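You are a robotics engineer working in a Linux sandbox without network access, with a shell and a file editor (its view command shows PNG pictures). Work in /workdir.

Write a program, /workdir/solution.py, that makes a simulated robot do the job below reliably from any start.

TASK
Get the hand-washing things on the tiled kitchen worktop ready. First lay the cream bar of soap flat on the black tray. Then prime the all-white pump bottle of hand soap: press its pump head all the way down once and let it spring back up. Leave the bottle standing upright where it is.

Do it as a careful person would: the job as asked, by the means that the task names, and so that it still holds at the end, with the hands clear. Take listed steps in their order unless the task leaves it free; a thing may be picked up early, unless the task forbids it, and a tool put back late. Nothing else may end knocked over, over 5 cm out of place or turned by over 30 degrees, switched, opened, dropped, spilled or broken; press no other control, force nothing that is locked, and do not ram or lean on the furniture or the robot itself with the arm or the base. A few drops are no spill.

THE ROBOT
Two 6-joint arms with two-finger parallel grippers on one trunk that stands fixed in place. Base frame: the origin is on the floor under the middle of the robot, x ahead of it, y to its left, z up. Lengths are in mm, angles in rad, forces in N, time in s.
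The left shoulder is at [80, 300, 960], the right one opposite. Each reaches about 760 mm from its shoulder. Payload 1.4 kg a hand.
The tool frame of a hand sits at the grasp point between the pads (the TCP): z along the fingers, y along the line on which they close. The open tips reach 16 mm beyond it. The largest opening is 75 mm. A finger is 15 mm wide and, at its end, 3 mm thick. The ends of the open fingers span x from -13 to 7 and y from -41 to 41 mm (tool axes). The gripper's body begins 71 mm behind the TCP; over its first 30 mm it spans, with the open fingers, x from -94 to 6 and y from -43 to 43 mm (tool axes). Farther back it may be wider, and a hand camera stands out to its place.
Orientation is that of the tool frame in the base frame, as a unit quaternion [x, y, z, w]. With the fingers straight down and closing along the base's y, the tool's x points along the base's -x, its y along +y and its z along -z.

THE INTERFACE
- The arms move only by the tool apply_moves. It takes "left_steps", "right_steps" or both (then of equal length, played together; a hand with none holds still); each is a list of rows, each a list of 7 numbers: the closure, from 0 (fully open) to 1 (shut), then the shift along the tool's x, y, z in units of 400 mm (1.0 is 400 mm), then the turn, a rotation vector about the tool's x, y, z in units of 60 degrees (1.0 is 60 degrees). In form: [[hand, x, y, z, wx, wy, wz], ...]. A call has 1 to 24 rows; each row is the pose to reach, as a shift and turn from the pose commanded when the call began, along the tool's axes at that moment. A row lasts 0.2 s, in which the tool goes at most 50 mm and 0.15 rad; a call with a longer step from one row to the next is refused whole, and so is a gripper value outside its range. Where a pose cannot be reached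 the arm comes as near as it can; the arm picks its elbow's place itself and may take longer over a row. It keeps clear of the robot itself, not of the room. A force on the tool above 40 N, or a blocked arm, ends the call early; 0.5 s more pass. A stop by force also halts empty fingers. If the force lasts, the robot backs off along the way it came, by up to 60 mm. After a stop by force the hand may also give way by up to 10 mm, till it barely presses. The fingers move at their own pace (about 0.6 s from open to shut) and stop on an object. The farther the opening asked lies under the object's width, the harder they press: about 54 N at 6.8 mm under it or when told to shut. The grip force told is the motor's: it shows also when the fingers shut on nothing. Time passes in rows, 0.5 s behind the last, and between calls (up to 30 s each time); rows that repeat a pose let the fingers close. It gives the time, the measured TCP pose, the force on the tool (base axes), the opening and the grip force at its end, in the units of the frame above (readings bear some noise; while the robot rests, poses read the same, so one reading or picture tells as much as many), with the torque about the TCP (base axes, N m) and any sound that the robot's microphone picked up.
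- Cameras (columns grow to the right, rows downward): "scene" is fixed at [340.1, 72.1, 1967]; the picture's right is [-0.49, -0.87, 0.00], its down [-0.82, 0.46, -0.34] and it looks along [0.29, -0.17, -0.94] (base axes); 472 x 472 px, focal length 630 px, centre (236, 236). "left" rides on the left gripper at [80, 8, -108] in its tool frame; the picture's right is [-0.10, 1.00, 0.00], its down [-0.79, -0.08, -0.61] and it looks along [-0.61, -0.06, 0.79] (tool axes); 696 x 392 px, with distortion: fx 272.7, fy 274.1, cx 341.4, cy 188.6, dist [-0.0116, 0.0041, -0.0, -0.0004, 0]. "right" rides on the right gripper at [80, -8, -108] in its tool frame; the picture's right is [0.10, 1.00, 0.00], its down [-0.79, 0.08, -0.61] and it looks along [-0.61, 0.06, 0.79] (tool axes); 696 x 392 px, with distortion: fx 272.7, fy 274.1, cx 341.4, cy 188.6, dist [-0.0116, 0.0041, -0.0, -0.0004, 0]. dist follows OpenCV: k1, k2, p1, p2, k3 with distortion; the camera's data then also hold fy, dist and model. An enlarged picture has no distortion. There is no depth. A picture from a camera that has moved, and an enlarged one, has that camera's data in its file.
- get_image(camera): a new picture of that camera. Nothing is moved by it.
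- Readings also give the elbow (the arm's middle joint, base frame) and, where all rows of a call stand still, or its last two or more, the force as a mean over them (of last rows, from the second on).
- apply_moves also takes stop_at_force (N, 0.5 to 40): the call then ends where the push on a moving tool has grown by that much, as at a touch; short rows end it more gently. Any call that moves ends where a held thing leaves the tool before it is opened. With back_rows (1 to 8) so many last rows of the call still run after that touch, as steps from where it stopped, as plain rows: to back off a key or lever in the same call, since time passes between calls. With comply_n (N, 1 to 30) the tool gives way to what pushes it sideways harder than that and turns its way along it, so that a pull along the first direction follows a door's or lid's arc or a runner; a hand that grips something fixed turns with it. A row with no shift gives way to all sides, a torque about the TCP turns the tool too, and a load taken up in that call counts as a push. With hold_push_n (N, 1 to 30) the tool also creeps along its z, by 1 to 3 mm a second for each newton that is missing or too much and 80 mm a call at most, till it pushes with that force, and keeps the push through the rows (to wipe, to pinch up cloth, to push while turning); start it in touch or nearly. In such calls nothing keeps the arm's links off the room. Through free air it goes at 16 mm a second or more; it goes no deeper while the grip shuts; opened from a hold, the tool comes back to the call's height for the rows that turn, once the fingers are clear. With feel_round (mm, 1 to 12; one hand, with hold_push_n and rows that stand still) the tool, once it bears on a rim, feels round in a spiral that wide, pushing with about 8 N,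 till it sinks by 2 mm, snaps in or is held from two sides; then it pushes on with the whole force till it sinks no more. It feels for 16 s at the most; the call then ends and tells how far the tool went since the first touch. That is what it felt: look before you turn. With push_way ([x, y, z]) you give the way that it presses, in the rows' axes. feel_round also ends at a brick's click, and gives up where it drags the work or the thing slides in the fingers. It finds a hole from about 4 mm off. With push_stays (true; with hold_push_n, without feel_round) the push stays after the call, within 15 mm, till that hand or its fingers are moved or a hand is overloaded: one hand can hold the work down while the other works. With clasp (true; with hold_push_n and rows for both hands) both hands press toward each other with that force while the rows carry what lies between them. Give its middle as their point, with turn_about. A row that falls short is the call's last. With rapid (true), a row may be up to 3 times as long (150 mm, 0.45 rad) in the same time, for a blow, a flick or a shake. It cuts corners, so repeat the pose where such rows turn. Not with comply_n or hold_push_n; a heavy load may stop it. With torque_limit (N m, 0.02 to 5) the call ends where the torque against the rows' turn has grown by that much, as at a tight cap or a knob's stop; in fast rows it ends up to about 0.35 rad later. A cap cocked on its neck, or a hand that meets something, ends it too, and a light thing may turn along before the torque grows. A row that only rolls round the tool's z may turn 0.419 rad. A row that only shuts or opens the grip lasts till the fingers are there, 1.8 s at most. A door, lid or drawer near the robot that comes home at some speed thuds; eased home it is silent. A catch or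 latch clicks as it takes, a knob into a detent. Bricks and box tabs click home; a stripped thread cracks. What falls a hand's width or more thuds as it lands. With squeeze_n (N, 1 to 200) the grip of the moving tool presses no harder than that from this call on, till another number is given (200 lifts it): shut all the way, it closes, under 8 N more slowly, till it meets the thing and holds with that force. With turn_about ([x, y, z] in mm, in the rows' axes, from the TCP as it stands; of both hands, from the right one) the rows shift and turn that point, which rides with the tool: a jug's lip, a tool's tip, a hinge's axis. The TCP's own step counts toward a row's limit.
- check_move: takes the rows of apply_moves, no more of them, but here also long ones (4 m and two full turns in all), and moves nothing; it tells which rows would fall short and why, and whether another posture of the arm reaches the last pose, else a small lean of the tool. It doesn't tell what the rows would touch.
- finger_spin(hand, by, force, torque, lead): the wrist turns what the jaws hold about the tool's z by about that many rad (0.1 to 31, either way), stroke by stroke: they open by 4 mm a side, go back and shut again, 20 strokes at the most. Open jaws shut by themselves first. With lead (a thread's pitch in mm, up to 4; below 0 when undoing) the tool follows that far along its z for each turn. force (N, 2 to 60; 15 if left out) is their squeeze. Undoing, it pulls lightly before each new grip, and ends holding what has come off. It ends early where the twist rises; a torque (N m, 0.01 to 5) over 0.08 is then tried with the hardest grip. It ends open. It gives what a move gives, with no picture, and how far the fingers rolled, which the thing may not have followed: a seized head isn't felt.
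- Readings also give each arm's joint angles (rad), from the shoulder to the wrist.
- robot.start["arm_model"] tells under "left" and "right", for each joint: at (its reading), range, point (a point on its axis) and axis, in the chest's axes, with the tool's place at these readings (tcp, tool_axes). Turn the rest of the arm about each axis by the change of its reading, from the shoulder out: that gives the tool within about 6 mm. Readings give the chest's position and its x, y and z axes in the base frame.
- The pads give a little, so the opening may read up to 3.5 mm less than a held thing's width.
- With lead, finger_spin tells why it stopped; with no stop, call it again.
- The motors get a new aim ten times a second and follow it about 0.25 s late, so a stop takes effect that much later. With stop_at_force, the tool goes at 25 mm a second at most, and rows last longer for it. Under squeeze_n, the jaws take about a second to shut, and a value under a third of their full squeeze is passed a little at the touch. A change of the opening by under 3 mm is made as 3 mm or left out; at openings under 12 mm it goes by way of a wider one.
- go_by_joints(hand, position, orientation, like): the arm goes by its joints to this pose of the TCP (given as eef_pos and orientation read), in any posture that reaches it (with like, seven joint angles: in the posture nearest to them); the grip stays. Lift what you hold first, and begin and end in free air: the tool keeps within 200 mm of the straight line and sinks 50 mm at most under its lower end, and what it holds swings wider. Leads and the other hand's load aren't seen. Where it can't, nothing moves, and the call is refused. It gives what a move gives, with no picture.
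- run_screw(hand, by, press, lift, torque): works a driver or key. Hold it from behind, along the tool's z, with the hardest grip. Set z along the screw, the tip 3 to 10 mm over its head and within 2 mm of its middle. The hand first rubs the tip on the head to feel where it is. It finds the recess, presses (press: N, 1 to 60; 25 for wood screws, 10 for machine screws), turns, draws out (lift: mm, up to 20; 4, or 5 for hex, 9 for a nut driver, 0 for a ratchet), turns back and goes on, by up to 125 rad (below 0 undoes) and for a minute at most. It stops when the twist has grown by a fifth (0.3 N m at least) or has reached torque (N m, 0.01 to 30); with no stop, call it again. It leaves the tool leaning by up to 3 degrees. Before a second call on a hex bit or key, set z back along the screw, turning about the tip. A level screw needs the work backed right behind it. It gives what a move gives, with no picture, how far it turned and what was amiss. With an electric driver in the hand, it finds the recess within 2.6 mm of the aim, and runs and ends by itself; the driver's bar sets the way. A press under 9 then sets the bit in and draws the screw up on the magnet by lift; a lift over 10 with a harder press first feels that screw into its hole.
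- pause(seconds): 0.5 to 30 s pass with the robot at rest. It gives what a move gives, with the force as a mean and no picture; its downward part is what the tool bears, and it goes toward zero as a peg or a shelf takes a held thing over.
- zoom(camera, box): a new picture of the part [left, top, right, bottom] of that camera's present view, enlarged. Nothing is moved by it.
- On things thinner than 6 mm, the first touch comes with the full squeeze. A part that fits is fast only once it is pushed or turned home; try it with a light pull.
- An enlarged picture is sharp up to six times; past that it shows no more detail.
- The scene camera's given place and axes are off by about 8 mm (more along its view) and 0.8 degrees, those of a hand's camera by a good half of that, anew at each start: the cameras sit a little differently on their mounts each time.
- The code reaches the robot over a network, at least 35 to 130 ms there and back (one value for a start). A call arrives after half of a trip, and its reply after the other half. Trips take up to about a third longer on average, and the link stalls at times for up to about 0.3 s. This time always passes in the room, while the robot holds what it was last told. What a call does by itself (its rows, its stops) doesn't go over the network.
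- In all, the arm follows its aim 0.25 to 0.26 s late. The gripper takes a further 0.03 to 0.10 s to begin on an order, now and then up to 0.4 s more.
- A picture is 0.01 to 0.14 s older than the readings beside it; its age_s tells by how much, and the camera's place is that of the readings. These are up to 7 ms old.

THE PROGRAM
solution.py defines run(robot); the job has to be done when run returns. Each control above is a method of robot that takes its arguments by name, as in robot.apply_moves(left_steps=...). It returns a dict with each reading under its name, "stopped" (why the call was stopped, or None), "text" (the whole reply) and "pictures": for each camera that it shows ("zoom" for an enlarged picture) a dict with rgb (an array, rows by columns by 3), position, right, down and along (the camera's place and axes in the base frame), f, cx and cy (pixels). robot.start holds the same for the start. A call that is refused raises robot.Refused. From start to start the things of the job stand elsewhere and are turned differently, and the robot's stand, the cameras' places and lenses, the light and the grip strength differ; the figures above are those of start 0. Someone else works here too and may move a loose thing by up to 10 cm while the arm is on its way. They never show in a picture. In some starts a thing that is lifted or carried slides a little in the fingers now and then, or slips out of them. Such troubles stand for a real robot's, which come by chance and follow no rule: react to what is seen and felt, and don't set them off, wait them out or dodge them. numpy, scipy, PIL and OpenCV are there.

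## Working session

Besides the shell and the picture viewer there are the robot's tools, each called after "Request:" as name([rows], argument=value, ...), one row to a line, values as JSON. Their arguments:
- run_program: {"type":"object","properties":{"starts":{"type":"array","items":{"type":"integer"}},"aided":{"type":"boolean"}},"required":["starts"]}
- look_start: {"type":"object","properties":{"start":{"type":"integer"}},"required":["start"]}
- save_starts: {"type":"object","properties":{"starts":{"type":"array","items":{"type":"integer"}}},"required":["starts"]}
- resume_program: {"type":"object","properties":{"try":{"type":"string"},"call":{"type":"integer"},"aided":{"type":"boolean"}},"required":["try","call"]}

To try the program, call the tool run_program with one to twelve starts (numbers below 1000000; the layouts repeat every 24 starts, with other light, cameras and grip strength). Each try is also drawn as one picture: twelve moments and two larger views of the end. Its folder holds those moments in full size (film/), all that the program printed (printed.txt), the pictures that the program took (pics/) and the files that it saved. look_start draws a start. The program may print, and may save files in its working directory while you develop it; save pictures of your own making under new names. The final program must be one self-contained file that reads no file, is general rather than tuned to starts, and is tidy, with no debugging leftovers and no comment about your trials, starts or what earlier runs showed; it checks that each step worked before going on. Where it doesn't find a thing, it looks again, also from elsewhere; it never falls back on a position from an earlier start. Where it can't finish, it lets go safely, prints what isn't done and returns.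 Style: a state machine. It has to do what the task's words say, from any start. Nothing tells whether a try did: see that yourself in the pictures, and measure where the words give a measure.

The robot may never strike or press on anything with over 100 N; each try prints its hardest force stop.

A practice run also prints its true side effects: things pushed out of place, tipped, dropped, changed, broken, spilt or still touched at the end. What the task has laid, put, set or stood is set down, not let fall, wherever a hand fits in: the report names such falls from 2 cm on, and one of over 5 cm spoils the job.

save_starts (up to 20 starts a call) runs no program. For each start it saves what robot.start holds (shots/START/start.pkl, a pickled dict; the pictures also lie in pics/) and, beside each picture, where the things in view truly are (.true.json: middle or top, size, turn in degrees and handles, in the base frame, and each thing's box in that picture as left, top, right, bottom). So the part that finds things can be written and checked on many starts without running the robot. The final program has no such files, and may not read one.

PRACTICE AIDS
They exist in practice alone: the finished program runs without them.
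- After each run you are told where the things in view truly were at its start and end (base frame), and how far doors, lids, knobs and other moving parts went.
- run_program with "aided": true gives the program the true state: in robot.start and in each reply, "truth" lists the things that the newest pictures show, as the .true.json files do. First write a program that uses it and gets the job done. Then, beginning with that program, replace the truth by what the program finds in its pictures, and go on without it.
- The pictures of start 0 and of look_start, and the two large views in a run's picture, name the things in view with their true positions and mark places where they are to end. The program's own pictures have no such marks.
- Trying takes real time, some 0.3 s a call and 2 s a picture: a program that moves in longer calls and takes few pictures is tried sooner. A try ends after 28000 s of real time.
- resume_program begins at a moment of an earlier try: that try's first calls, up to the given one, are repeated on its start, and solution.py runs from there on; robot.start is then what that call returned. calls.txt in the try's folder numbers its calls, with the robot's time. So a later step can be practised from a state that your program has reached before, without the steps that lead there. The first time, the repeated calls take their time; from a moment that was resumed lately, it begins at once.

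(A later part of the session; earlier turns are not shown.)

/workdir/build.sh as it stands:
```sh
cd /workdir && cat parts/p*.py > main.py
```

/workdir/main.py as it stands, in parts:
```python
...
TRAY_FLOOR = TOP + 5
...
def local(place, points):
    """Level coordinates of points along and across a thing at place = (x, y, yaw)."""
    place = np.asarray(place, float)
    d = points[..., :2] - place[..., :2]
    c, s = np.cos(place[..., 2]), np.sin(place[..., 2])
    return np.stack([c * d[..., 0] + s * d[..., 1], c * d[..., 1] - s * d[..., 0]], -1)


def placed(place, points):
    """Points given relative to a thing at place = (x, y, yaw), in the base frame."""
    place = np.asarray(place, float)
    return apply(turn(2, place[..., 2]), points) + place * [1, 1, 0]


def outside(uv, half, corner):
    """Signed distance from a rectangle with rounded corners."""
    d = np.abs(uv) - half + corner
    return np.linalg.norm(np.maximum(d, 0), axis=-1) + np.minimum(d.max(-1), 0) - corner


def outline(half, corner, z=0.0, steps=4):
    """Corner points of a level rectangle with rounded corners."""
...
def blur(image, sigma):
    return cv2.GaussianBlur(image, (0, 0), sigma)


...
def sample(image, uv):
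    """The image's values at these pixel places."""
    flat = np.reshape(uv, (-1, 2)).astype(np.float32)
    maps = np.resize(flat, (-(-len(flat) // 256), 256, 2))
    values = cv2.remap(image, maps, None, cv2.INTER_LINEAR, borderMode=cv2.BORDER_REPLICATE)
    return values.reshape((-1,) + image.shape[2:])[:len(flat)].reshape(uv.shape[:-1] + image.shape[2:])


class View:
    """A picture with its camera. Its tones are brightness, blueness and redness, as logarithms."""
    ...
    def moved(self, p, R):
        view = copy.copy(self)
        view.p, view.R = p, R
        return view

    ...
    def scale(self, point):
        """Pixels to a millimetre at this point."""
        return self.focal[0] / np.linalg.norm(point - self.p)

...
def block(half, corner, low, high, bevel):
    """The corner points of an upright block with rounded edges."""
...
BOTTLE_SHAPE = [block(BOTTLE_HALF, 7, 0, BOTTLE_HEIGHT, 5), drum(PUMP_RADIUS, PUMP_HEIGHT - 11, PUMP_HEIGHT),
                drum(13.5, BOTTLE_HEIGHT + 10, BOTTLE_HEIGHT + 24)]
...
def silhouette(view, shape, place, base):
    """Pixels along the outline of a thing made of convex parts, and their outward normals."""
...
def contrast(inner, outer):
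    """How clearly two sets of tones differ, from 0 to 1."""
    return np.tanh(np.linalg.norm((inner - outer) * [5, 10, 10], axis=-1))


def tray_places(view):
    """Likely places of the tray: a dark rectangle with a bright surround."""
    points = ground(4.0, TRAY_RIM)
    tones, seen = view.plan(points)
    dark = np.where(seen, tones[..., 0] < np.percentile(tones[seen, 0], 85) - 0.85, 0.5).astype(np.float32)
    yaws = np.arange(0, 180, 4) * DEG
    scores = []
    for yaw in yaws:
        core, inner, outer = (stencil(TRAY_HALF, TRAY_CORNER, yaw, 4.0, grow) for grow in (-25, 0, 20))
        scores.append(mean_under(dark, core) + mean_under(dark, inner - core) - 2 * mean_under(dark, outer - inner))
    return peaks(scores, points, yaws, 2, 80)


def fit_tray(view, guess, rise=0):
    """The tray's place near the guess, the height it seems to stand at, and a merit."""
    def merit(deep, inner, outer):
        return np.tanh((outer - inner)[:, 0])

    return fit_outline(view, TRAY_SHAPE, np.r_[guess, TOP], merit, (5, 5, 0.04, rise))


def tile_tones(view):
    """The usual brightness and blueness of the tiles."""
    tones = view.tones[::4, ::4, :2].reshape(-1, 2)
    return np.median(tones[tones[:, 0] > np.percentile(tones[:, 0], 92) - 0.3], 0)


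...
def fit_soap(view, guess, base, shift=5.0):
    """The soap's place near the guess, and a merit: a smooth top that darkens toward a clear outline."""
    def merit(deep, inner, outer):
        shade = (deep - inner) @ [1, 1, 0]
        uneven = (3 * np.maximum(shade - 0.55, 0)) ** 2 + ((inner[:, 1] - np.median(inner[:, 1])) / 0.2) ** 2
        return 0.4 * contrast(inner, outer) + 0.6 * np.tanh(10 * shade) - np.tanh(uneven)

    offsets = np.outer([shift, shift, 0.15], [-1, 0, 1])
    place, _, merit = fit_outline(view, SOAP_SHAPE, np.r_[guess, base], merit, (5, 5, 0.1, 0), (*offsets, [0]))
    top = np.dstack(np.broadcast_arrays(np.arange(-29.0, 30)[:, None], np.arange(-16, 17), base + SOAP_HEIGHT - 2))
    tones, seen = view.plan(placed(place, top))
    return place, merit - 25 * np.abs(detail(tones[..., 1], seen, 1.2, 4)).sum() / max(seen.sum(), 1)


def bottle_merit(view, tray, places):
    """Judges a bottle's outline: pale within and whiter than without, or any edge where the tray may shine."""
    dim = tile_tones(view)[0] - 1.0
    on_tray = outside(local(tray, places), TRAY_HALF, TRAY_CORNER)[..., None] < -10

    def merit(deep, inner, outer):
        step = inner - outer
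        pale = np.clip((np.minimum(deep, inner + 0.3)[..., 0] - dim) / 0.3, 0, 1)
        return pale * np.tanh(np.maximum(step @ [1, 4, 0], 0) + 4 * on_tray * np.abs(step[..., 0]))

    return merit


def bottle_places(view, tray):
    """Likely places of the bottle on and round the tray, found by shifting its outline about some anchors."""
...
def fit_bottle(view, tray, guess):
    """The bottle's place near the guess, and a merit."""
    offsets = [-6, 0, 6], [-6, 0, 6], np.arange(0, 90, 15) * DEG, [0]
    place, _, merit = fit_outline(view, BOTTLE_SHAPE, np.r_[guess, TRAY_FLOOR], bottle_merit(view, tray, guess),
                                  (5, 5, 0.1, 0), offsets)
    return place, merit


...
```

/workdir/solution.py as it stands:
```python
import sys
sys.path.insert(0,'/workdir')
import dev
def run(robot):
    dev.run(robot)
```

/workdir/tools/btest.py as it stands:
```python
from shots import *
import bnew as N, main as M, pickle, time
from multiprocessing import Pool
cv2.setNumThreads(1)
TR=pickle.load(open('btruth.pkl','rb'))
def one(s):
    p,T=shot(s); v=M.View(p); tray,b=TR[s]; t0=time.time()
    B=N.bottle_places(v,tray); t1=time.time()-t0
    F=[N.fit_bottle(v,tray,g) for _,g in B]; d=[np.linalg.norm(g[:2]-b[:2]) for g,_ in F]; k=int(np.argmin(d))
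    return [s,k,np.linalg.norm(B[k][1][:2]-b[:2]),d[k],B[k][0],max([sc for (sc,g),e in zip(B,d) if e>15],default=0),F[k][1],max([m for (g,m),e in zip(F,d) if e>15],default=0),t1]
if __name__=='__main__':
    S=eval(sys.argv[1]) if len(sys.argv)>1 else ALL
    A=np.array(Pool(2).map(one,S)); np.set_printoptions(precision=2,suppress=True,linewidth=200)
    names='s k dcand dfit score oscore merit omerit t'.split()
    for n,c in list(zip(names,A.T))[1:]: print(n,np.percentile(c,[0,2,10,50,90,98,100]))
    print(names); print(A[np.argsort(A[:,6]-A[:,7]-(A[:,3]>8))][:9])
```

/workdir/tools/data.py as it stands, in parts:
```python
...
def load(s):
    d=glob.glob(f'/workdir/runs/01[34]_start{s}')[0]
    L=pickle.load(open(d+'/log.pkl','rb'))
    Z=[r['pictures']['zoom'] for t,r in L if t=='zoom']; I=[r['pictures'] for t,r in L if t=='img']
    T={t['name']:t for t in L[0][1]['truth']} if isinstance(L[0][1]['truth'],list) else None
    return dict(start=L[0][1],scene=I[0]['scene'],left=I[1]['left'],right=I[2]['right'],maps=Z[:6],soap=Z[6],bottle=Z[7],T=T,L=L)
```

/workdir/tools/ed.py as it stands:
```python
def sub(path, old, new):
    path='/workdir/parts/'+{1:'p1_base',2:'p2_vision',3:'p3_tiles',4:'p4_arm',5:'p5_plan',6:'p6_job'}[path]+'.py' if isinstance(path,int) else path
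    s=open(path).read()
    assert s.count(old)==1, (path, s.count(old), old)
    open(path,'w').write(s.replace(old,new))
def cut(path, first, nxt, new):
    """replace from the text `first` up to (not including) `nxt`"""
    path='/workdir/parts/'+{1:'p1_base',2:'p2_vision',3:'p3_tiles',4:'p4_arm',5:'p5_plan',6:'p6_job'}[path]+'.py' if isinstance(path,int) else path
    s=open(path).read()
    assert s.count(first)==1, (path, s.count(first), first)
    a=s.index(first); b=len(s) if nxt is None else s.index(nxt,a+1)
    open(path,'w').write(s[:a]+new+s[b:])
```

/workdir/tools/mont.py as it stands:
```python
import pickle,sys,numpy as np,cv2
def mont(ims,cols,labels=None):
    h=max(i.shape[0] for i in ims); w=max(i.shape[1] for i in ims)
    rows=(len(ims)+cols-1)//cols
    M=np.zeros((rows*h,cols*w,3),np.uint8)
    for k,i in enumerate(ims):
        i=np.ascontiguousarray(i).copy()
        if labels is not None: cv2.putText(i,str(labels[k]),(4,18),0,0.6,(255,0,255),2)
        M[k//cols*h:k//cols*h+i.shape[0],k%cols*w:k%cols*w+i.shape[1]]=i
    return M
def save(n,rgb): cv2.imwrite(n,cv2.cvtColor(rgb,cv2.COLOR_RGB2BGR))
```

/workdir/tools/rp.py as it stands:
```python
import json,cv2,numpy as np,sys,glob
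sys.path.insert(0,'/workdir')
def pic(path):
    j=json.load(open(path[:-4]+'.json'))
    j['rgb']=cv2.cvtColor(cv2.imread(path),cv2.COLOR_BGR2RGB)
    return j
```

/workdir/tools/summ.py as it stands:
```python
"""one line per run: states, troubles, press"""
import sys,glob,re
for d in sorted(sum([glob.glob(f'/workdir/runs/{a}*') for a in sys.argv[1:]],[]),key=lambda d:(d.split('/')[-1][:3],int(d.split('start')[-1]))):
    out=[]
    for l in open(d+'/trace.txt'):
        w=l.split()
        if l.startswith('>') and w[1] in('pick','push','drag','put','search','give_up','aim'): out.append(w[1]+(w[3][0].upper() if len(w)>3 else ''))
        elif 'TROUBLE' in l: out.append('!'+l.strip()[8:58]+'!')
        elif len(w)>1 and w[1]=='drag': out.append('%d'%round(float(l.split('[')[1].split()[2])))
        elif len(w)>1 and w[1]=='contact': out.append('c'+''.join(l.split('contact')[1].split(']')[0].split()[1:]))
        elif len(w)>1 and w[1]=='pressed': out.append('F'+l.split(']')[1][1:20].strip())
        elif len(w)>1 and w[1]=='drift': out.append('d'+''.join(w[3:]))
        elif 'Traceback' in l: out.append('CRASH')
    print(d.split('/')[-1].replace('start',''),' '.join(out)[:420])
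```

Request:
run_program(starts=[123,1156,1036,1064,1026,1134], aided=true)

```text
start 123: the program ran to its end; ended at 239 s after 170 calls; force stops 0; side effects: none; picture: runs/055_start123/film.png
truly, at the start (base frame, mm): bar of soap middle [633.0, 73.0, 892.0], turned 159.0 degrees; tea tray top [655.0, -214.0, 885.0], turned -99.0 degrees; hand soap pump middle [648.0, -255.0, 1050.0], slid to -0.0 (shut 0.0, open 13.0); left burner knob middle [507.0, -430.0, 780.0], turned to -0.0 degrees (shut 0.0, open 150.0); rear burner knob middle [507.0, -430.0, 700.0], turned to 0.0 degrees (shut 0.0, open 150.0); hand soap bottle middle [647.0, -263.0, 957.0], turned 171.0 degrees; lacquer tray middle [655.0, -214.0, 889.0], turned -99.0 degrees; chopstick drawer middle [702.0, -61.0, 767.0], slid to 0.0 (shut 0.0, open 400.0); right sink cupboard door middle [523.0, 448.0, 505.0], turned to 0.0 degrees (shut 0.0, open 100.0)
truly, at the end (base frame, mm): bar of soap middle [647.0, -116.0, 897.0], turned 177.0 degrees; tea tray top [655.0, -214.0, 885.0], turned -99.0 degrees; hand soap pump middle [649.0, -255.0, 1050.0], slid to -0.0 (shut 0.0, open 13.0); left burner knob middle [507.0, -430.0, 780.0], turned to -0.0 degrees (shut 0.0, open 150.0); hand soap bottle middle [647.0, -263.0, 957.0], turned 171.0 degrees; lacquer tray middle [655.0, -214.0, 889.0], turned -99.0 degrees; rear burner knob middle [507.0, -430.0, 700.0], turned to 0.0 degrees (shut 0.0, open 150.0)
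truly, parts that move: hand soap pump slides from 0 (shut) to 13 (open) mm: -0 at the start, -0 to 1.7 on the way, -0 at the end; left burner knob turns from 0 (shut) to 150 (open) degrees: -0 at the start, -0 to -0 on the way, -0 at the end; rear burner knob turns from 0 (shut) to 150 (open) degrees: 0 at the start, 0 to 0 on the way, 0 at the end; chopstick drawer slides from 0 (shut) to 400 (open) mm: 0 at the start, 0 to 0 on the way, 0 at the end; right sink cupboard door turns from 0 (shut) to 100 (open) degrees: 0 at the start, 0 to 0 on the way, 0 at the end
pick: the soap has been moved

start 1156: the program ran to its end; ended at 324 s after 343 calls; force stops 0; side effects: none; picture: runs/055_start1156/film.png
truly, at the start (base frame, mm): bar of soap middle [648.0, 49.0, 892.0], turned 23.0 degrees; tea tray top [637.0, -198.0, 886.0], turned -61.0 degrees; hand soap pump middle [658.0, -234.0, 1051.0], slid to -0.0 (shut 0.0, open 13.0); left burner knob middle [507.0, -430.0, 780.0], turned to 0.0 degrees (shut 0.0, open 150.0); rear burner knob middle [507.0, -430.0, 700.0], turned to -0.0 degrees (shut 0.0, open 150.0); lacquer tray middle [637.0, -198.0, 890.0], turned -61.0 degrees; hand soap bottle middle [662.0, -242.0, 957.0], turned -150.0 degrees; chopstick drawer middle [702.0, -61.0, 767.0], slid to 0.0 (shut 0.0, open 400.0); right sink cupboard door middle [523.0, 448.0, 505.0], turned to 0.0 degrees (shut 0.0, open 100.0); fish grill drawer middle [602.0, -655.0, 704.0], slid to 0.0 (shut 0.0, open 320.0)
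truly, at the end (base frame, mm): bar of soap middle [648.0, 49.0, 892.0], turned 23.0 degrees; tea tray top [637.0, -198.0, 886.0], turned -61.0 degrees; hand soap pump middle [658.0, -234.0, 1051.0], slid to -0.0 (shut 0.0, open 13.0); left burner knob middle [507.0, -430.0, 780.0], turned to 0.0 degrees (shut 0.0, open 150.0); hand soap bottle middle [662.0, -242.0, 957.0], turned -150.0 degrees; lacquer tray middle [637.0, -198.0, 890.0], turned -61.0 degrees; rear burner knob middle [507.0, -430.0, 700.0], turned to -0.0 degrees (shut 0.0, open 150.0)
truly, parts that move: hand soap pump slides from 0 (shut) to 13 (open) mm: -0 at the start, -0 to -0 on the way, -0 at the end; left burner knob turns from 0 (shut) to 150 (open) degrees: 0 at the start, 0 to 0 on the way, 0 at the end; rear burner knob turns from 0 (shut) to 150 (open) degrees: -0 at the start, -0 to -0 on the way, -0 at the end; chopstick drawer slides from 0 (shut) to 400 (open) mm: 0 at the start, 0 to 0 on the way, 0 at the end; right sink cupboard door turns from 0 (shut) to 100 (open) degrees: 0 at the start, 0 to 0 on the way, 0 at the end; fish grill drawer slides from 0 (shut) to 320 (open) mm: 0 at the start, 0 to 0 on the way, 0 at the end
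survey: no upright bottle is in sight
calibrate: no upright bottle is in sight
survey: no upright bottle is in sight
calibrate: no upright bottle is in sight
survey: no upright bottle is in sight
calibrate: no upright bottle is in sight
survey: no upright bottle is in sight
calibrate: no upright bottle is in sight
survey: no upright bottle is in sight
calibrate: no upright bottle is in sight
survey: no upright bottle is in sight
calibrate: no upright bottle is in sight
survey: no upright bottle is in sight
Not done: the soap is not known to lie flat on the tray.
Not done: the pump is not known to be primed.

start 1036: the program ran to its end; ended at 127 s after 104 calls; force stops 0; side effects: none; picture: runs/055_start1036/film.png
truly, at the start (base frame, mm): bar of soap middle [648.0, 49.0, 892.0], turned 23.0 degrees; tea tray top [637.0, -198.0, 886.0], turned -61.0 degrees; hand soap pump middle [658.0, -234.0, 1051.0], slid to -0.0 (shut 0.0, open 13.0); left burner knob middle [507.0, -430.0, 780.0], turned to -0.0 degrees (shut 0.0, open 150.0); rear burner knob middle [507.0, -430.0, 700.0], turned to -0.0 degrees (shut 0.0, open 150.0); lacquer tray middle [637.0, -198.0, 890.0], turned -61.0 degrees; hand soap bottle middle [662.0, -242.0, 957.0], turned -150.0 degrees; chopstick drawer middle [702.0, -61.0, 767.0], slid to 0.0 (shut 0.0, open 400.0); right sink cupboard door middle [523.0, 448.0, 505.0], turned to 0.0 degrees (shut 0.0, open 100.0); fish grill drawer middle [602.0, -655.0, 704.0], slid to 0.0 (shut 0.0, open 320.0)
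truly, at the end (base frame, mm): bar of soap middle [558.0, -153.0, 898.0], turned -40.0 degrees; tea tray top [637.0, -198.0, 886.0], turned -60.0 degrees; hand soap pump middle [658.0, -234.0, 1051.0], slid to -0.0 (shut 0.0, open 13.0); left burner knob middle [507.0, -430.0, 780.0], turned to -0.0 degrees (shut 0.0, open 150.0); hand soap bottle middle [662.0, -242.0, 957.0], turned -150.0 degrees; lacquer tray middle [637.0, -198.0, 890.0], turned -60.0 degrees; rear burner knob middle [507.0, -430.0, 700.0], turned to -0.0 degrees (shut 0.0, open 150.0)
truly, parts that move: hand soap pump slides from 0 (shut) to 13 (open) mm: -0 at the start, -0 to 1.6 on the way, -0 at the end; left burner knob turns from 0 (shut) to 150 (open) degrees: -0 at the start, -0 to -0 on the way, -0 at the end; rear burner knob turns from 0 (shut) to 150 (open) degrees: -0 at the start, -0 to -0 on the way, -0 at the end; chopstick drawer slides from 0 (shut) to 400 (open) mm: 0 at the start, 0 to 0 on the way, 0 at the end; right sink cupboard door turns from 0 (shut) to 100 (open) degrees: 0 at the start, 0 to 0 on the way, 0 at the end; fish grill drawer slides from 0 (shut) to 320 (open) mm: 0 at the start, 0 to 0 on the way, 0 at the end

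start 1064: the program ran to its end; ended at 197 s after 147 calls; force stops 0; side effects: none; picture: runs/055_start1064/film.png
truly, at the start (base frame, mm): bar of soap middle [769.0, 171.0, 892.0], turned -94.0 degrees; tea tray top [623.0, -199.0, 886.0], turned -55.0 degrees; hand soap pump middle [648.0, -233.0, 1051.0], slid to -0.0 (shut 0.0, open 13.0); left burner knob middle [507.0, -430.0, 780.0], turned to -0.0 degrees (shut 0.0, open 150.0); lacquer tray middle [623.0, -199.0, 890.0], turned -55.0 degrees; rear burner knob middle [507.0, -430.0, 700.0], turned to -0.0 degrees (shut 0.0, open 150.0); hand soap bottle middle [652.0, -240.0, 957.0], turned -145.0 degrees; chopstick drawer middle [702.0, -61.0, 767.0], slid to 0.0 (shut 0.0, open 400.0); right sink cupboard door middle [523.0, 448.0, 505.0], turned to 0.0 degrees (shut 0.0, open 100.0); fish grill drawer middle [602.0, -655.0, 704.0], slid to 0.0 (shut 0.0, open 320.0)
truly, at the end (base frame, mm): bar of soap middle [537.0, -161.0, 898.0], turned -43.0 degrees; tea tray top [623.0, -199.0, 886.0], turned -55.0 degrees; hand soap pump middle [648.0, -233.0, 1051.0], slid to -0.0 (shut 0.0, open 13.0); left burner knob middle [507.0, -430.0, 780.0], turned to -0.0 degrees (shut 0.0, open 150.0); hand soap bottle middle [652.0, -240.0, 958.0], turned -145.0 degrees; lacquer tray middle [623.0, -199.0, 890.0], turned -55.0 degrees; rear burner knob middle [507.0, -430.0, 700.0], turned to -0.0 degrees (shut 0.0, open 150.0)
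truly, parts that move: hand soap pump slides from 0 (shut) to 13 (open) mm: -0 at the start, -0 to 2.9 on the way, -0 at the end; left burner knob turns from 0 (shut) to 150 (open) degrees: -0 at the start, -0 to -0 on the way, -0 at the end; rear burner knob turns from 0 (shut) to 150 (open) degrees: -0 at the start, -0 to -0 on the way, -0 at the end; chopstick drawer slides from 0 (shut) to 400 (open) mm: 0 at the start, 0 to 0 on the way, 0 at the end; right sink cupboard door turns from 0 (shut) to 100 (open) degrees: 0 at the start, 0 to 0 on the way, 0 at the end; fish grill drawer slides from 0 (shut) to 320 (open) mm: 0 at the start, 0 to 0 on the way, 0 at the end

start 1026: the program ran to its end; ended at 391 s after 380 calls; force stops 0; side effects: none; picture: runs/055_start1026/film.png
truly, at the start (base frame, mm): bar of soap middle [627.0, -74.0, 892.0], turned -48.0 degrees; tea tray top [653.0, -277.0, 886.0], turned -177.0 degrees; hand soap pump middle [612.0, -279.0, 1051.0], slid to -0.0 (shut 0.0, open 13.0); left burner knob middle [507.0, -430.0, 780.0], turned to 0.0 degrees (shut 0.0, open 150.0); hand soap bottle middle [603.0, -280.0, 958.0], turned 93.0 degrees; rear burner knob middle [507.0, -430.0, 700.0], turned to -0.0 degrees (shut 0.0, open 150.0); lacquer tray middle [653.0, -277.0, 890.0], turned -177.0 degrees; chopstick drawer middle [702.0, -61.0, 767.0], slid to 0.0 (shut 0.0, open 400.0); right sink cupboard door middle [523.0, 448.0, 505.0], turned to 0.0 degrees (shut 0.0, open 100.0); fish grill drawer middle [602.0, -655.0, 704.0], slid to 0.0 (shut 0.0, open 320.0)
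truly, at the end (base frame, mm): bar of soap middle [564.0, -225.0, 898.0], turned 1.0 degrees; tea tray top [653.0, -277.0, 886.0], turned -177.0 degrees; hand soap pump middle [612.0, -279.0, 1051.0], slid to -0.0 (shut 0.0, open 13.0); hand soap bottle middle [603.0, -280.0, 958.0], turned 93.0 degrees; left burner knob middle [507.0, -430.0, 780.0], turned to 0.0 degrees (shut 0.0, open 150.0); lacquer tray middle [653.0, -277.0, 890.0], turned -177.0 degrees; rear burner knob middle [507.0, -430.0, 700.0], turned to -0.0 degrees (shut 0.0, open 150.0)
truly, parts that move: hand soap pump slides from 0 (shut) to 13 (open) mm: -0 at the start, -0 to 1.7 on the way, -0 at the end; left burner knob turns from 0 (shut) to 150 (open) degrees: 0 at the start, 0 to 0 on the way, 0 at the end; rear burner knob turns from 0 (shut) to 150 (open) degrees: -0 at the start, -0 to -0 on the way, -0 at the end; chopstick drawer slides from 0 (shut) to 400 (open) mm: 0 at the start, 0 to 0 on the way, 0 at the end; right sink cupboard door turns from 0 (shut) to 100 (open) degrees: 0 at the start, 0 to 0 on the way, 0 at the end; fish grill drawer slides from 0 (shut) to 320 (open) mm: 0 at the start, 0 to 0 on the way, 0 at the end
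pick: the soap has been moved
survey: the soap is not in sight
survey: the soap is not in sight
survey: the soap is not in sight

start 1134: the program ran to its end; ended at 723 s after 840 calls; force stops 0; side effects: none; picture: runs/055_start1134/film.png
truly, at the start (base frame, mm): bar of soap middle [663.0, 4.0, 892.0], turned -63.0 degrees; hand soap pump middle [589.0, -179.0, 1051.0], slid to -0.0 (shut 0.0, open 13.0); left burner knob middle [507.0, -430.0, 780.0], turned to -0.0 degrees (shut 0.0, open 150.0); hand soap bottle middle [580.0, -178.0, 958.0], turned 85.0 degrees; rear burner knob middle [507.0, -430.0, 700.0], turned to 0.0 degrees (shut 0.0, open 150.0); lacquer tray middle [630.0, -183.0, 890.0], turned 175.0 degrees; chopstick drawer middle [702.0, -61.0, 767.0], slid to 0.0 (shut 0.0, open 400.0); right sink cupboard door middle [523.0, 448.0, 505.0], turned to 0.0 degrees (shut 0.0, open 100.0); fish grill drawer middle [602.0, -655.0, 704.0], slid to 0.0 (shut 0.0, open 320.0)
truly, at the end (base frame, mm): bar of soap middle [713.0, -233.0, 897.0], turned 37.0 degrees; tea tray top [630.0, -183.0, 886.0], turned 175.0 degrees; hand soap pump middle [589.0, -179.0, 1051.0], slid to -0.0 (shut 0.0, open 13.0); left burner knob middle [507.0, -430.0, 780.0], turned to -0.0 degrees (shut 0.0, open 150.0); hand soap bottle middle [580.0, -178.0, 958.0], turned 85.0 degrees; lacquer tray middle [630.0, -183.0, 890.0], turned 175.0 degrees; rear burner knob middle [507.0, -430.0, 700.0], turned to 0.0 degrees (shut 0.0, open 150.0)
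truly, parts that move: hand soap pump slides from 0 (shut) to 13 (open) mm: -0 at the start, -0 to -0 on the way, -0 at the end; left burner knob turns from 0 (shut) to 150 (open) degrees: -0 at the start, -0 to -0 on the way, -0 at the end; rear burner knob turns from 0 (shut) to 150 (open) degrees: 0 at the start, 0 to 0 on the way, 0 at the end; chopstick drawer slides from 0 (shut) to 400 (open) mm: 0 at the start, 0 to 0 on the way, 0 at the end; right sink cupboard door turns from 0 (shut) to 100 (open) degrees: 0 at the start, 0 to 0 on the way, 0 at the end; fish grill drawer slides from 0 (shut) to 320 (open) mm: 0 at the start, 0 to 0 on the way, 0 at the end
survey: the soap is not in sight
survey: the soap is not in sight
survey: the soap is not in sight
survey: the soap is not in sight
survey: the soap is not in sight
survey: the soap is not in sight
survey: the soap is not in sight
survey: the soap is not in sight
survey: the soap is not in sight
survey: the soap is not in sight
survey: the soap is not in sight
survey: the soap is not in sight
survey: the soap is not in sight
Not done: the soap is not known to lie flat on the tray.
Not done: the pump is not known to be primed.
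```

```bash
cd /workdir; python3 tools/summ.py 055 | cut -c1-260; echo; grep -E "bottle|watch" runs/055_start1156/trace.txt | head -14 | cut -c1-130; echo; grep -nE "^>|found|TROUB" runs/055_start1134/trace.txt | head -22 | cut -c1-110; echo; grep -nE "^> (pick|surv|sear)|found|TROUB| soap \[" runs/055_start1026/trace.txt | cut -c1-150 | head -30
```

```text
055_123 pickL !the soap has been moved! dragL -1 -1 -1 -1 0 pickL putL pickR putR aim c-1.7,-16.5 F25.0 None d-0.2,-1.8]
055_1026 pickL putL pickR !the soap has been moved! dragR 0 2 1 2 pickR putR !the soap is not in sight! search !the soap is not in sight! search aim c-1.1,-13.6 F23.95 None d-0.1,-0.1] !the soap is not in sight! search
055_1036 pickL putL aim c-0.2,-14.3 F24.72 None d-0.2,-0.3]
055_1064 dragL -8 -6 -6 -5 -6 -5 -6 -6 pickL putL aim c-0.5,-13.5 F24.73 None d0.4,-0.3]
055_1134 dragL 0 1 0 2 0 0 pickL putL pickR putR !the soap is not in sight! search !the soap is not in sight! search !the soap is not in sight! search !the soap is not in sight! search !the soap is not in sight! search !the soap is not in sight! search !the so
055_1156 !no upright bottle is in sight! search !no upright bottle is in sight! !no upright bottle is in sight! search !no upright bottle is in sight! !no upright bottle is in sight! search !no upright bottle is in sight! !no upright bottle is in sight! search

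    10 bottle [ 655.8 -296.3  121.9] 0.49 0.65
    11 bottle [ 665.6 -209.2   98.7] 0.28 0.65
    12 bottle [ 732.5 -250.1   27.2] 0.43 0.65
  TROUBLE no upright bottle is in sight
    47 bottle [ 655.8 -296.2   32. ] 0.49 0.65
    48 bottle [ 732.6 -249.9   28. ] 0.44 0.65
    49 bottle [ 663.9 -209.8  105.3] 0.29 0.65
    49 bottle [542.9   5.5  90.8] 0.28 0.48
    49 bottle [650.6  41.6  89.3] 0.12 0.33
    49 bottle [663.3  68.9  52.3] 0.12 0.38
    49 bottle [663.7  68.1  52.2] 0.12 0.38
    49 bottle [646.4  45.4   9.2] 0.12 0.33
    49 bottle [700.1  78.8 120.4] 0.13 0.28
    49 bottle [ 514. -278.    0.] -0.0 0.0

1:> prepare 0  
2:> survey 5  
6:    19 found [661.4   7.4 118.1] 0.68 1.0
8:> calibrate 19  
31:> survey 49  
35:    56 found [661.5   7.4 118.4] 0.68 1.0
37:> choose 56  
38:> drag 56 left  [[682.3 -34.  899.4 -53.9  58.   84. ]
55:> survey 80  
59:    87 found [611.4  90.8 115.4] 0.69 1.0
61:> choose 87  
62:> pick 87 left Hold(tilt=0.8028514559173916, along=-8, cost=2, height=5.0) [[608.   98.  885.  -64.6  46.  
71:> carry 94 left 
76:> put 103 left  [[562.7  46.8 885.   23.9  46.    0. ]]
82:> survey 110  
86:    117 found [577.1  46.5  23.8] 0.76 1.0
88:> choose 117  
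89:> pick 117 right Hold(tilt=0.8377580409572782, along=-14, cost=4, height=5.0) [[564.3  40.8 885.   23.8  48
106:> carry 132 right 
123:> put 148 right  [[ 690.  -237.3  890.    36.3   48.     0. ]]
129:> survey 156  
133:    163 found [ 708.9 -227.8   36.4] 0.33 1.0

2:> survey 5  
6:    19 found [634.  -35.4 131.9] 0.8 1.0
7:   soap [634.  -35.4 131.9] tray [ 658.7 -235.     3.1] bottle [ 610.5 -242.3    7.7] | true [627. -74. 892. -48.   0.] [ 653. -277.  890. -177.    
25:> survey 43  
29:    50 found [634.1 -35.5 132. ] 0.79 1.0
30:   soap [634.1 -35.5 132. ] tray [ 658.6 -235.1    3.1] bottle [ 610.7 -242.5    7.4] | true [627. -74. 892. -48.   0.] [ 653. -277.  890. -177.   
32:> pick 50 left Hold(tilt=0.8377580409572782, along=-14, cost=4, height=5.0) [[624.7 -25.1 885.  -48.   48.    0. ]]
38:    55 soap [-0.2  0.8 -1.1] 0.73 0.52
52:> survey 70  
56:    77 found [598.8 -23.6  -0.3] 0.81 1.0
57:   soap [598.8 -23.6  -0.3] tray [ 658.6 -235.     3.1] bottle [ 610.9 -242.8    6.1] | true [592. -62. 892.   0.   0.] [ 653. -277.  890. -177.   
59:> pick 77 right Hold(tilt=0.8377580409572782, along=-14, cost=4, height=5.0) [[584.8 -23.5 885.   -0.3  48.    0. ]]
69:    86 soap [-12.   -4.2  39.7] -0.69 0.54
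70:  TROUBLE the soap has been moved
72:> survey 90  
76:    97 found [645.3 -99.   -3.3] 0.77 1.0
77:   soap [645.3 -99.   -3.3] tray [ 658.6 -235.     3. ] bottle [ 610.5 -242.3    8. ] | true [ 638. -138.  892.   -3.    0.] [ 653. -277.  890. -17
94:    111 soap [-3.  -3.  -8.6] -0.0 0.0
100:> survey 119  
104:    126 found [583.4 -92.2  -3.1] 0.8 1.0
105:   soap [583.4 -92.2  -3.1] tray [ 658.6 -234.9    3.1] bottle [ 610.9 -242.7    6.8] | true [ 576. -131.  892.   -3.    0.] [ 653. -277.  890. -1
107:> pick 126 right Hold(tilt=0.8377580409572782, along=-14, cost=4, height=5.0) [[569.4 -91.4 885.   -3.1  48.    0. ]]
117:    135 soap [-0.5  0.1  0.1] 0.76 0.57
135:> survey 154  
139:    161 found [ 570.9 -185.6    1.4] 0.4 1.0
140:    162 found [ 570.9 -185.7    1.4] 0.39 1.0
141:    169 found [ 570.9 -185.6    1.4] 0.41 1.0
142:    170 found [ 571.  -185.6    1.7] 0.35 1.0
143:    177 found [ 571.  -185.6    1.7] 0.35 1.0
144:  TROUBLE the soap is not in sight
```

```bash
cd /workdir/tools; python3 - <<'E'
from rp import *
from mont import *
import pickle
def at(run,n):
    L=pickle.load(open(f'/workdir/runs/{run}/log.pkl','rb')); C=[e for e in L if e[0]=='call']
    r=C[n-1][3]; return list(r['pictures'].values())[0]['rgb']
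ims=[at('055_start1156',9),at('055_start1156',10),at('055_start1134',163),at('055_start1026',161)]
L=pickle.load(open('/workdir/runs/055_start1156/log.pkl','rb')); C=[e for e in L if e[0]=='call']
H=[(i+1,list(e[3]['pictures'].values())[0]['rgb']) for i,e in enumerate(C[:47]) if e[1]=='get_image' and e[2]['camera']=='right']
print([h[0] for h in H])
top=mont([cv2.resize(i,(320,320),interpolation=cv2.INTER_AREA) for i in ims],4,['1156','1156','1134','1026'])
bot=mont([cv2.resize(h[1][::-1,::-1],(640,360),interpolation=cv2.INTER_AREA) for h in H[-2:]],2)
save('/workdir/view/a.png',np.vstack([top,bot]))
# the pump's travel as the replies tell it
for run in ('055_start123','055_start1036','055_start1064'):
    L=pickle.load(open(f'/workdir/runs/{run}/log.pkl','rb')); C=[e for e in L if e[0]=='call']
    print(run,[(i+1,e[1][:5],t['now']) for i,e in enumerate(C) for t in e[3].get('truth') or [] if t['name']=='hand soap pump' and abs(t['now'])>0.05])
E
```

```text
[5, 32, 37]
055_start123 [(156, 'apply', 0.4), (157, 'get_i', 0.4), (158, 'apply', 1.7), (159, 'get_i', 1.7)]
055_start1036 [(90, 'apply', 0.9), (91, 'get_i', 0.9), (92, 'apply', 1.6), (93, 'get_i', 1.4)]
055_start1064 [(133, 'apply', 1.3), (134, 'get_i', 1.3), (135, 'apply', 2.9), (136, 'get_i', 2.8)]
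```

View /workdir/view/a.png

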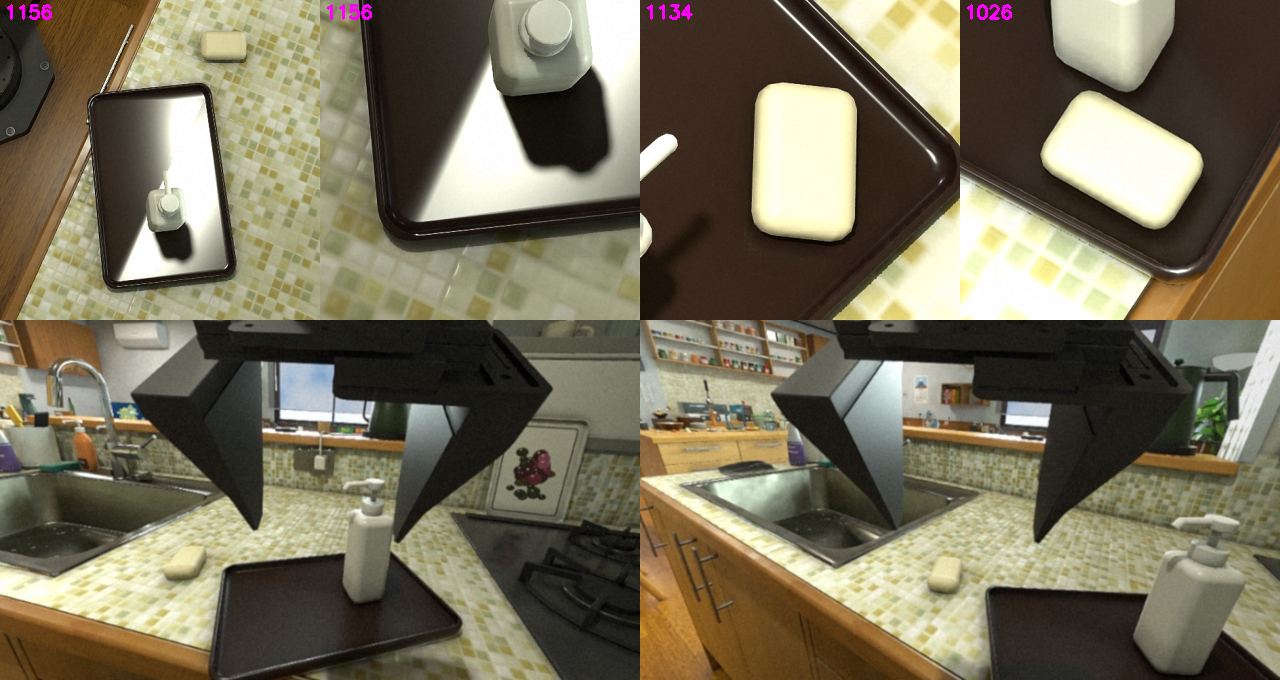

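```bash
cd /workdir/tools; python3 - <<'E'
from ed import *
sub(2,'''def tray_places(view):''','''def paleness(view):
    """Judges from 0 to 1 whether tones are paler than the tray and its shadows in this view."""
    dim = np.percentile(view.tones[::4, ::4, 0], [3, 97]) @ [0.65, 0.35]
    return lambda tones: np.clip((tones[..., 0] - dim) / 0.3, 0, 1)


def tray_places(view):''')
sub(2,'''    dim = tile_tones(view)[0] - 1.0
    on_tray''','''    pale = paleness(view)
    on_tray''')
sub(2,'''        pale = np.clip((np.minimum(deep, inner + 0.3)[..., 0] - dim) / 0.3, 0, 1)
        return pale * np.tanh(np.maximum(step @ [1, 4, 0], 0) + 4 * on_tray * np.abs(step[..., 0]))
''','''        edge = np.maximum(step @ [1, 4, 0], 0) + 4 * on_tray * np.abs(step[..., 0])
        return pale(np.minimum(deep, inner + 0.3)) * np.tanh(edge)
''')
sub(2,'''    """The soap's place near the guess, and a merit: a smooth top that darkens toward a clear outline."""
    def merit(deep, inner, outer):
        shade''','''    """The soap's place near the guess, and a merit: a smooth top that, on tiles, darkens toward a clear outline."""
    pale = paleness(view)

    def merit(deep, inner, outer):
        if base == TRAY_FLOOR:
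            return pale(np.minimum(deep, inner + 0.3)) * contrast(inner, outer) - 0.25
        shade''')
E
cd ..; sh build.sh; cd tools
cat > ztest.py <<'E'
"""bottle and on-tray soap merits on the zooms of logged runs"""
from rp import *
import main as M, pickle, re
from multiprocessing import Pool
cv2.setNumThreads(1)
def one(d):
    L=pickle.load(open(d+'/log.pkl','rb')); C=[e for e in L if e[0]=='call']; out=[]
    T={t['name']:t for t in L[0][1]['truth']}
    Z=[(i,M.View(e[3]['pictures']['zoom'])) for i,e in enumerate(C) if e[1]=='zoom' and e[2]['camera']=='scene']
    W=M.View([e for e in C if e[1]=='get_image' and e[2]['camera']=='scene'][0][3]['pictures']['scene'])
    tray=M.fit_tray(W,M.tray_places(W)[0][1])[0]; v=Z[0][1]; tray,h,_=M.fit_tray(v,tray,rise=15)
    corr=v.R[:,2]*(h-880)/-v.R[2,2]; v=v.moved(v.p+corr,v.R); tray=M.fit_tray(v,tray)[0]
    e=tray[:2]-T['lacquer tray']['centre'][:2]; b=np.array(T['hand soap pump']['handles'][0][:2])+e
    F=[M.fit_bottle(v,tray,g) for _,g in M.bottle_places(v,tray)]
    tb=max([m for p,m in F if np.linalg.norm(p[:2]-b)<9],default=0); fb=max([m for p,m in F if np.linalg.norm(p[:2]-b)>=9],default=0)
    rng=np.random.default_rng(0); neg=[]
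    for k in range(10):
        g=np.r_[M.placed(tray,np.r_[rng.uniform(-1,1,2)*[135,85],0])[:2],rng.uniform(0,3)]
        p,m=M.fit_soap(v,g,885.0)
        if M.outside(M.local(np.r_[b,0],p),M.BOTTLE_HALF,7)>20: neg.append(m)
    pos=np.nan
    for l in open(d+'/trace.txt'):
        w=l.replace('[',' ').replace(']',' ').split()
        if len(w)>4 and w[1]=='found':
            p=np.array(w[2:5],float)*[1,1,M.DEG]
            if M.outside(M.local(tray,p),M.TRAY_HALF,18)<-20 and float(w[5])>0.3 and C[int(w[0])-1][2].get('camera')=='scene':
                u=M.View(C[int(w[0])-1][3]['pictures']['zoom']); pos=M.fit_soap(u.moved(u.p+corr,u.R),p,885.0,3)[1]; break
    return [int(d.split('start')[-1]),tb,fb,pos,max(neg)]
if __name__=='__main__':
    A=np.array(Pool(2).map(one,sorted(sum([glob.glob(f'/workdir/runs/{a}_*') for a in sys.argv[1:]],[]))))
    np.set_printoptions(precision=2,suppress=True,linewidth=250)
    for n,c in zip('start bottle falsebottle soap falsesoap'.split(),A.T): print(n,c if n!='start' else c.astype(int))
E
OMP_NUM_THREADS=1 python3 ztest.py 055 045 043; OMP_NUM_THREADS=1 python3 btest.py "ALL[::3]+[1156,1036,1108,1064,1084,1132]" | sed -n '6,7p;9,12p'; sed -n 1,60p exp_press.py; grep -l "stop_at_force\|back_rows" ../*.py *.py ../runs/*/solution.py 2>/dev/null | head
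```

```text
start [  11   14   15   16   17   18   19   21   22    8    9   12   13   14   20   23    6    8    9 1026 1036 1064 1134 1156  123]
bottle [0.95 1.   0.93 0.93 0.93 0.94 0.97 0.77 0.97 0.89 0.97 0.9  0.86 1.   0.98 0.92 0.88 0.89 0.97 0.96 0.76 0.75 0.94 0.55 0.77]
falsebottle [0.39 0.37 0.33 0.39 0.47 0.46 0.39 0.5  0.4  0.49 0.5  0.46 0.38 0.37 0.3  0.39 0.37 0.49 0.5  0.43 0.47 0.47 0.5  0.56 0.54]
soap [0.62  nan 0.63 0.57 0.61 0.65 0.64 0.63 0.65 0.62  nan 0.59 0.67 0.67 0.64 0.63 0.66 0.62 0.53 0.57 0.64 0.67 0.58  nan 0.6 ]
falsesoap [-0.39 -0.17 -0.34 -0.27  0.11  0.02 -0.11 -0.25 -0.23 -0.01 -0.17  0.09 -0.32 -0.18 -0.35 -0.4  -0.17 -0.01 -0.16 -0.17  0.14  0.16 -0.42  0.16  0.2 ]
merit [0.55 0.82 0.92 0.98 0.99 1.   1.  ]
omerit [0.   0.13 0.37 0.46 0.56 0.57 0.6 ]
['s', 'k', 'dcand', 'dfit', 'score', 'oscore', 'merit', 'omerit', 't']
[[1156.      2.      5.44    2.69    0.58    0.66    0.55    0.6     0.47]
 [1064.      0.      0.59    1.16    0.79    0.54    0.82    0.57    0.48]
 [1036.      0.      0.91    0.13    0.78    0.56    0.83    0.54    0.48]
import sys
sys.path.insert(0,'/workdir')
import dev,pickle,main
from main import *
def exp(robot):
    J=Job(robot); J.prepare(); J.survey(); J.calibrate(); J.aim(); J.touch(); J.press()
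def run(robot):
    dev.run(robot,exp)
../runs/004_start0/solution.py
../runs/005_start0/solution.py
../runs/010_start0/solution.py
../runs/011_start0/solution.py
```

```bash
cd /workdir/tools; cat > zshow.py <<'E'
from rp import *
from mont import *
import main as M, pickle
ims=[]
for d in sys.argv[1:]:
    d='/workdir/runs/'+d
    L=pickle.load(open(d+'/log.pkl','rb')); C=[e for e in L if e[0]=='call']; T={t['name']:t for t in L[0][1]['truth']}
    P=[e[3]['pictures']['zoom'] for e in C if e[1]=='zoom'][0]; v=M.View(P)
    W=M.View([e for e in C if e[1]=='get_image' and e[2]['camera']=='scene'][0][3]['pictures']['scene'])
    tray=M.fit_tray(W,M.tray_places(W)[0][1])[0]; tray,h,_=M.fit_tray(v,tray,rise=15)
    v=v.moved(v.p+v.R[:,2]*(h-880)/-v.R[2,2],v.R); tray=M.fit_tray(v,tray)[0]
    b=np.r_[np.array(T['hand soap pump']['handles'][0][:2])+tray[:2]-T['lacquer tray']['centre'][:2],0]
    f,m=M.fit_bottle(v,tray,b); print(np.round(f-b,1),round(m,2))
    uv,n=M.silhouette(v,M.BOTTLE_SHAPE,f,885); sc=v.scale(np.r_[f[:2],885]); gap=max(1.2*sc,1.3)
    per=M.bottle_merit(v,tray,f)(*M.sample(M.blur(v.tones,gap/1.5),uv+np.multiply.outer([-gap-3.5*sc,-gap,gap],n)))
    c=uv.mean(0).astype(int); im=cv2.resize(P['rgb'][c[1]-65:c[1]+65,c[0]-65:c[0]+65],None,fx=3,fy=3,interpolation=cv2.INTER_CUBIC)
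    for u,q in zip(uv,per): cv2.circle(im,tuple(((u-c+65.5)*3).astype(int).tolist()),1,(int(255*(1-q)),int(255*q),0),-1)
    ims.append(im)
save('/workdir/view/a.png',mont(ims,3))
E
python3 zshow.py 055_start1156 055_start1036 043_start21; for r in 004 005 010 011; do grep -n "stop_at_force\|back_rows" ../runs/${r}_start0/solution.py | cut -c1-170 | head -3; done
```

```text
[-3.1  6.   0.5] 0.55
[-2.9  2.1  0.4] 0.76
[-0.   0.1  0.4] 0.77
14:        x.shift(h,[0,0,-115],step=5,stop_at_force=10); x.img('left')
12:        x.shift(h,[0,0,-92],step=5,stop_at_force=10); x.img('left')
18:    seat(); rep(x.up('T2',robot.apply_moves(right_steps=pressrows(x,h,F,drop=np.minimum(13,np.array(F))),stop_at_force=12),h))
27:    rep(x.up('T3',robot.apply_moves(right_steps=rows+back,stop_at_force=25,back_rows=3),h))
```

View /workdir/view/a.png

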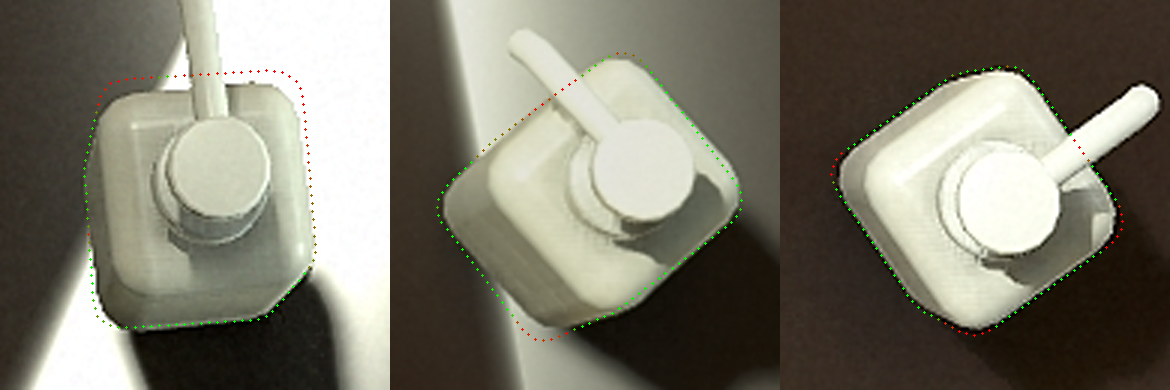

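```bash
cd /workdir/tools; cat > bshape.py <<'E'
from rp import *
import main as M, pickle
from scipy.optimize import minimize
cv2.setNumThreads(1)
S=[]
for d in sorted(glob.glob('/workdir/runs/04[35]_*')+glob.glob('/workdir/runs/055_*')):
    L=pickle.load(open(d+'/log.pkl','rb')); C=[e for e in L if e[0]=='call']; T={t['name']:t for t in L[0][1]['truth']}
    v=M.View([e[3]['pictures']['zoom'] for e in C if e[1]=='zoom'][0])
    W=M.View([e for e in C if e[1]=='get_image' and e[2]['camera']=='scene'][0][3]['pictures']['scene'])
    tray=M.fit_tray(W,M.tray_places(W)[0][1])[0]; tray,h,_=M.fit_tray(v,tray,rise=15)
    v=v.moved(v.p+v.R[:,2]*(h-880)/-v.R[2,2],v.R); tray=M.fit_tray(v,tray)[0]
    b=np.r_[np.array(T['hand soap pump']['handles'][0][:2])+tray[:2]-T['lacquer tray']['centre'][:2],0]
    f,m=M.fit_bottle(v,tray,b); S.append([v,tray,f,M.blur(v.tones,0.87),M.bottle_merit(v,tray,f),b])
def shape(p): return [M.block(np.full(2,p[0]),p[1],0,p[2],p[3]),*M.BOTTLE_SHAPE[1:]]
def mer(s,sh,f):
    v=s[0]; uv,n=M.silhouette(v,sh,f,885); sc=v.scale(np.r_[f[:2],885]); gap=max(1.2*sc,1.3)
    t=M.sample(s[3],uv+np.multiply.outer([-gap,gap],n)); return np.tanh(np.abs(t[0,:,0]-t[1,:,0])).mean()
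p=np.array([25,7,120,5.])
for it in range(4):
    r=minimize(lambda p:-np.mean([mer(s,shape(p),s[2]) for s in S]),p,method='Nelder-Mead',options=dict(initial_simplex=p+np.eye(5,4)*[-1,2,-3,2],xatol=0.1,fatol=1)); p=r.x
    for s in S: s[2]=minimize(lambda f:-mer(s,shape(p),f),s[2],method='Nelder-Mead',options=dict(initial_simplex=s[2]+np.eye(4,3)*[1.5,1.5,0.05],xatol=0.02,fatol=1)).x
    print(p.round(1),round(r.fun,3),'err',np.round(np.percentile([np.linalg.norm(s[2][:2]-s[5][:2]) for s in S],[50,90,100]),1))
E
OMP_NUM_THREADS=1 python3 bshape.py; for r in 010 011; do echo == $r; grep -i -A1 "^T[23]" ../runs/${r}_start0/printed.txt | cut -c1-420 | head -6; done
```

```text
[ 25.1   9.9 118.2   4.2] -0.702 err [2.4 5.2 6.2]
[ 25.   10.1 118.7   4.2] -0.724 err [2.3 5.1 6. ]
[ 25.    9.9 119.3   4.1] -0.725 err [2.3 4.9 6. ]
[ 24.9   9.8 120.    4.4] -0.726 err [2.1 4.9 5.9]
== 010
== 011
```

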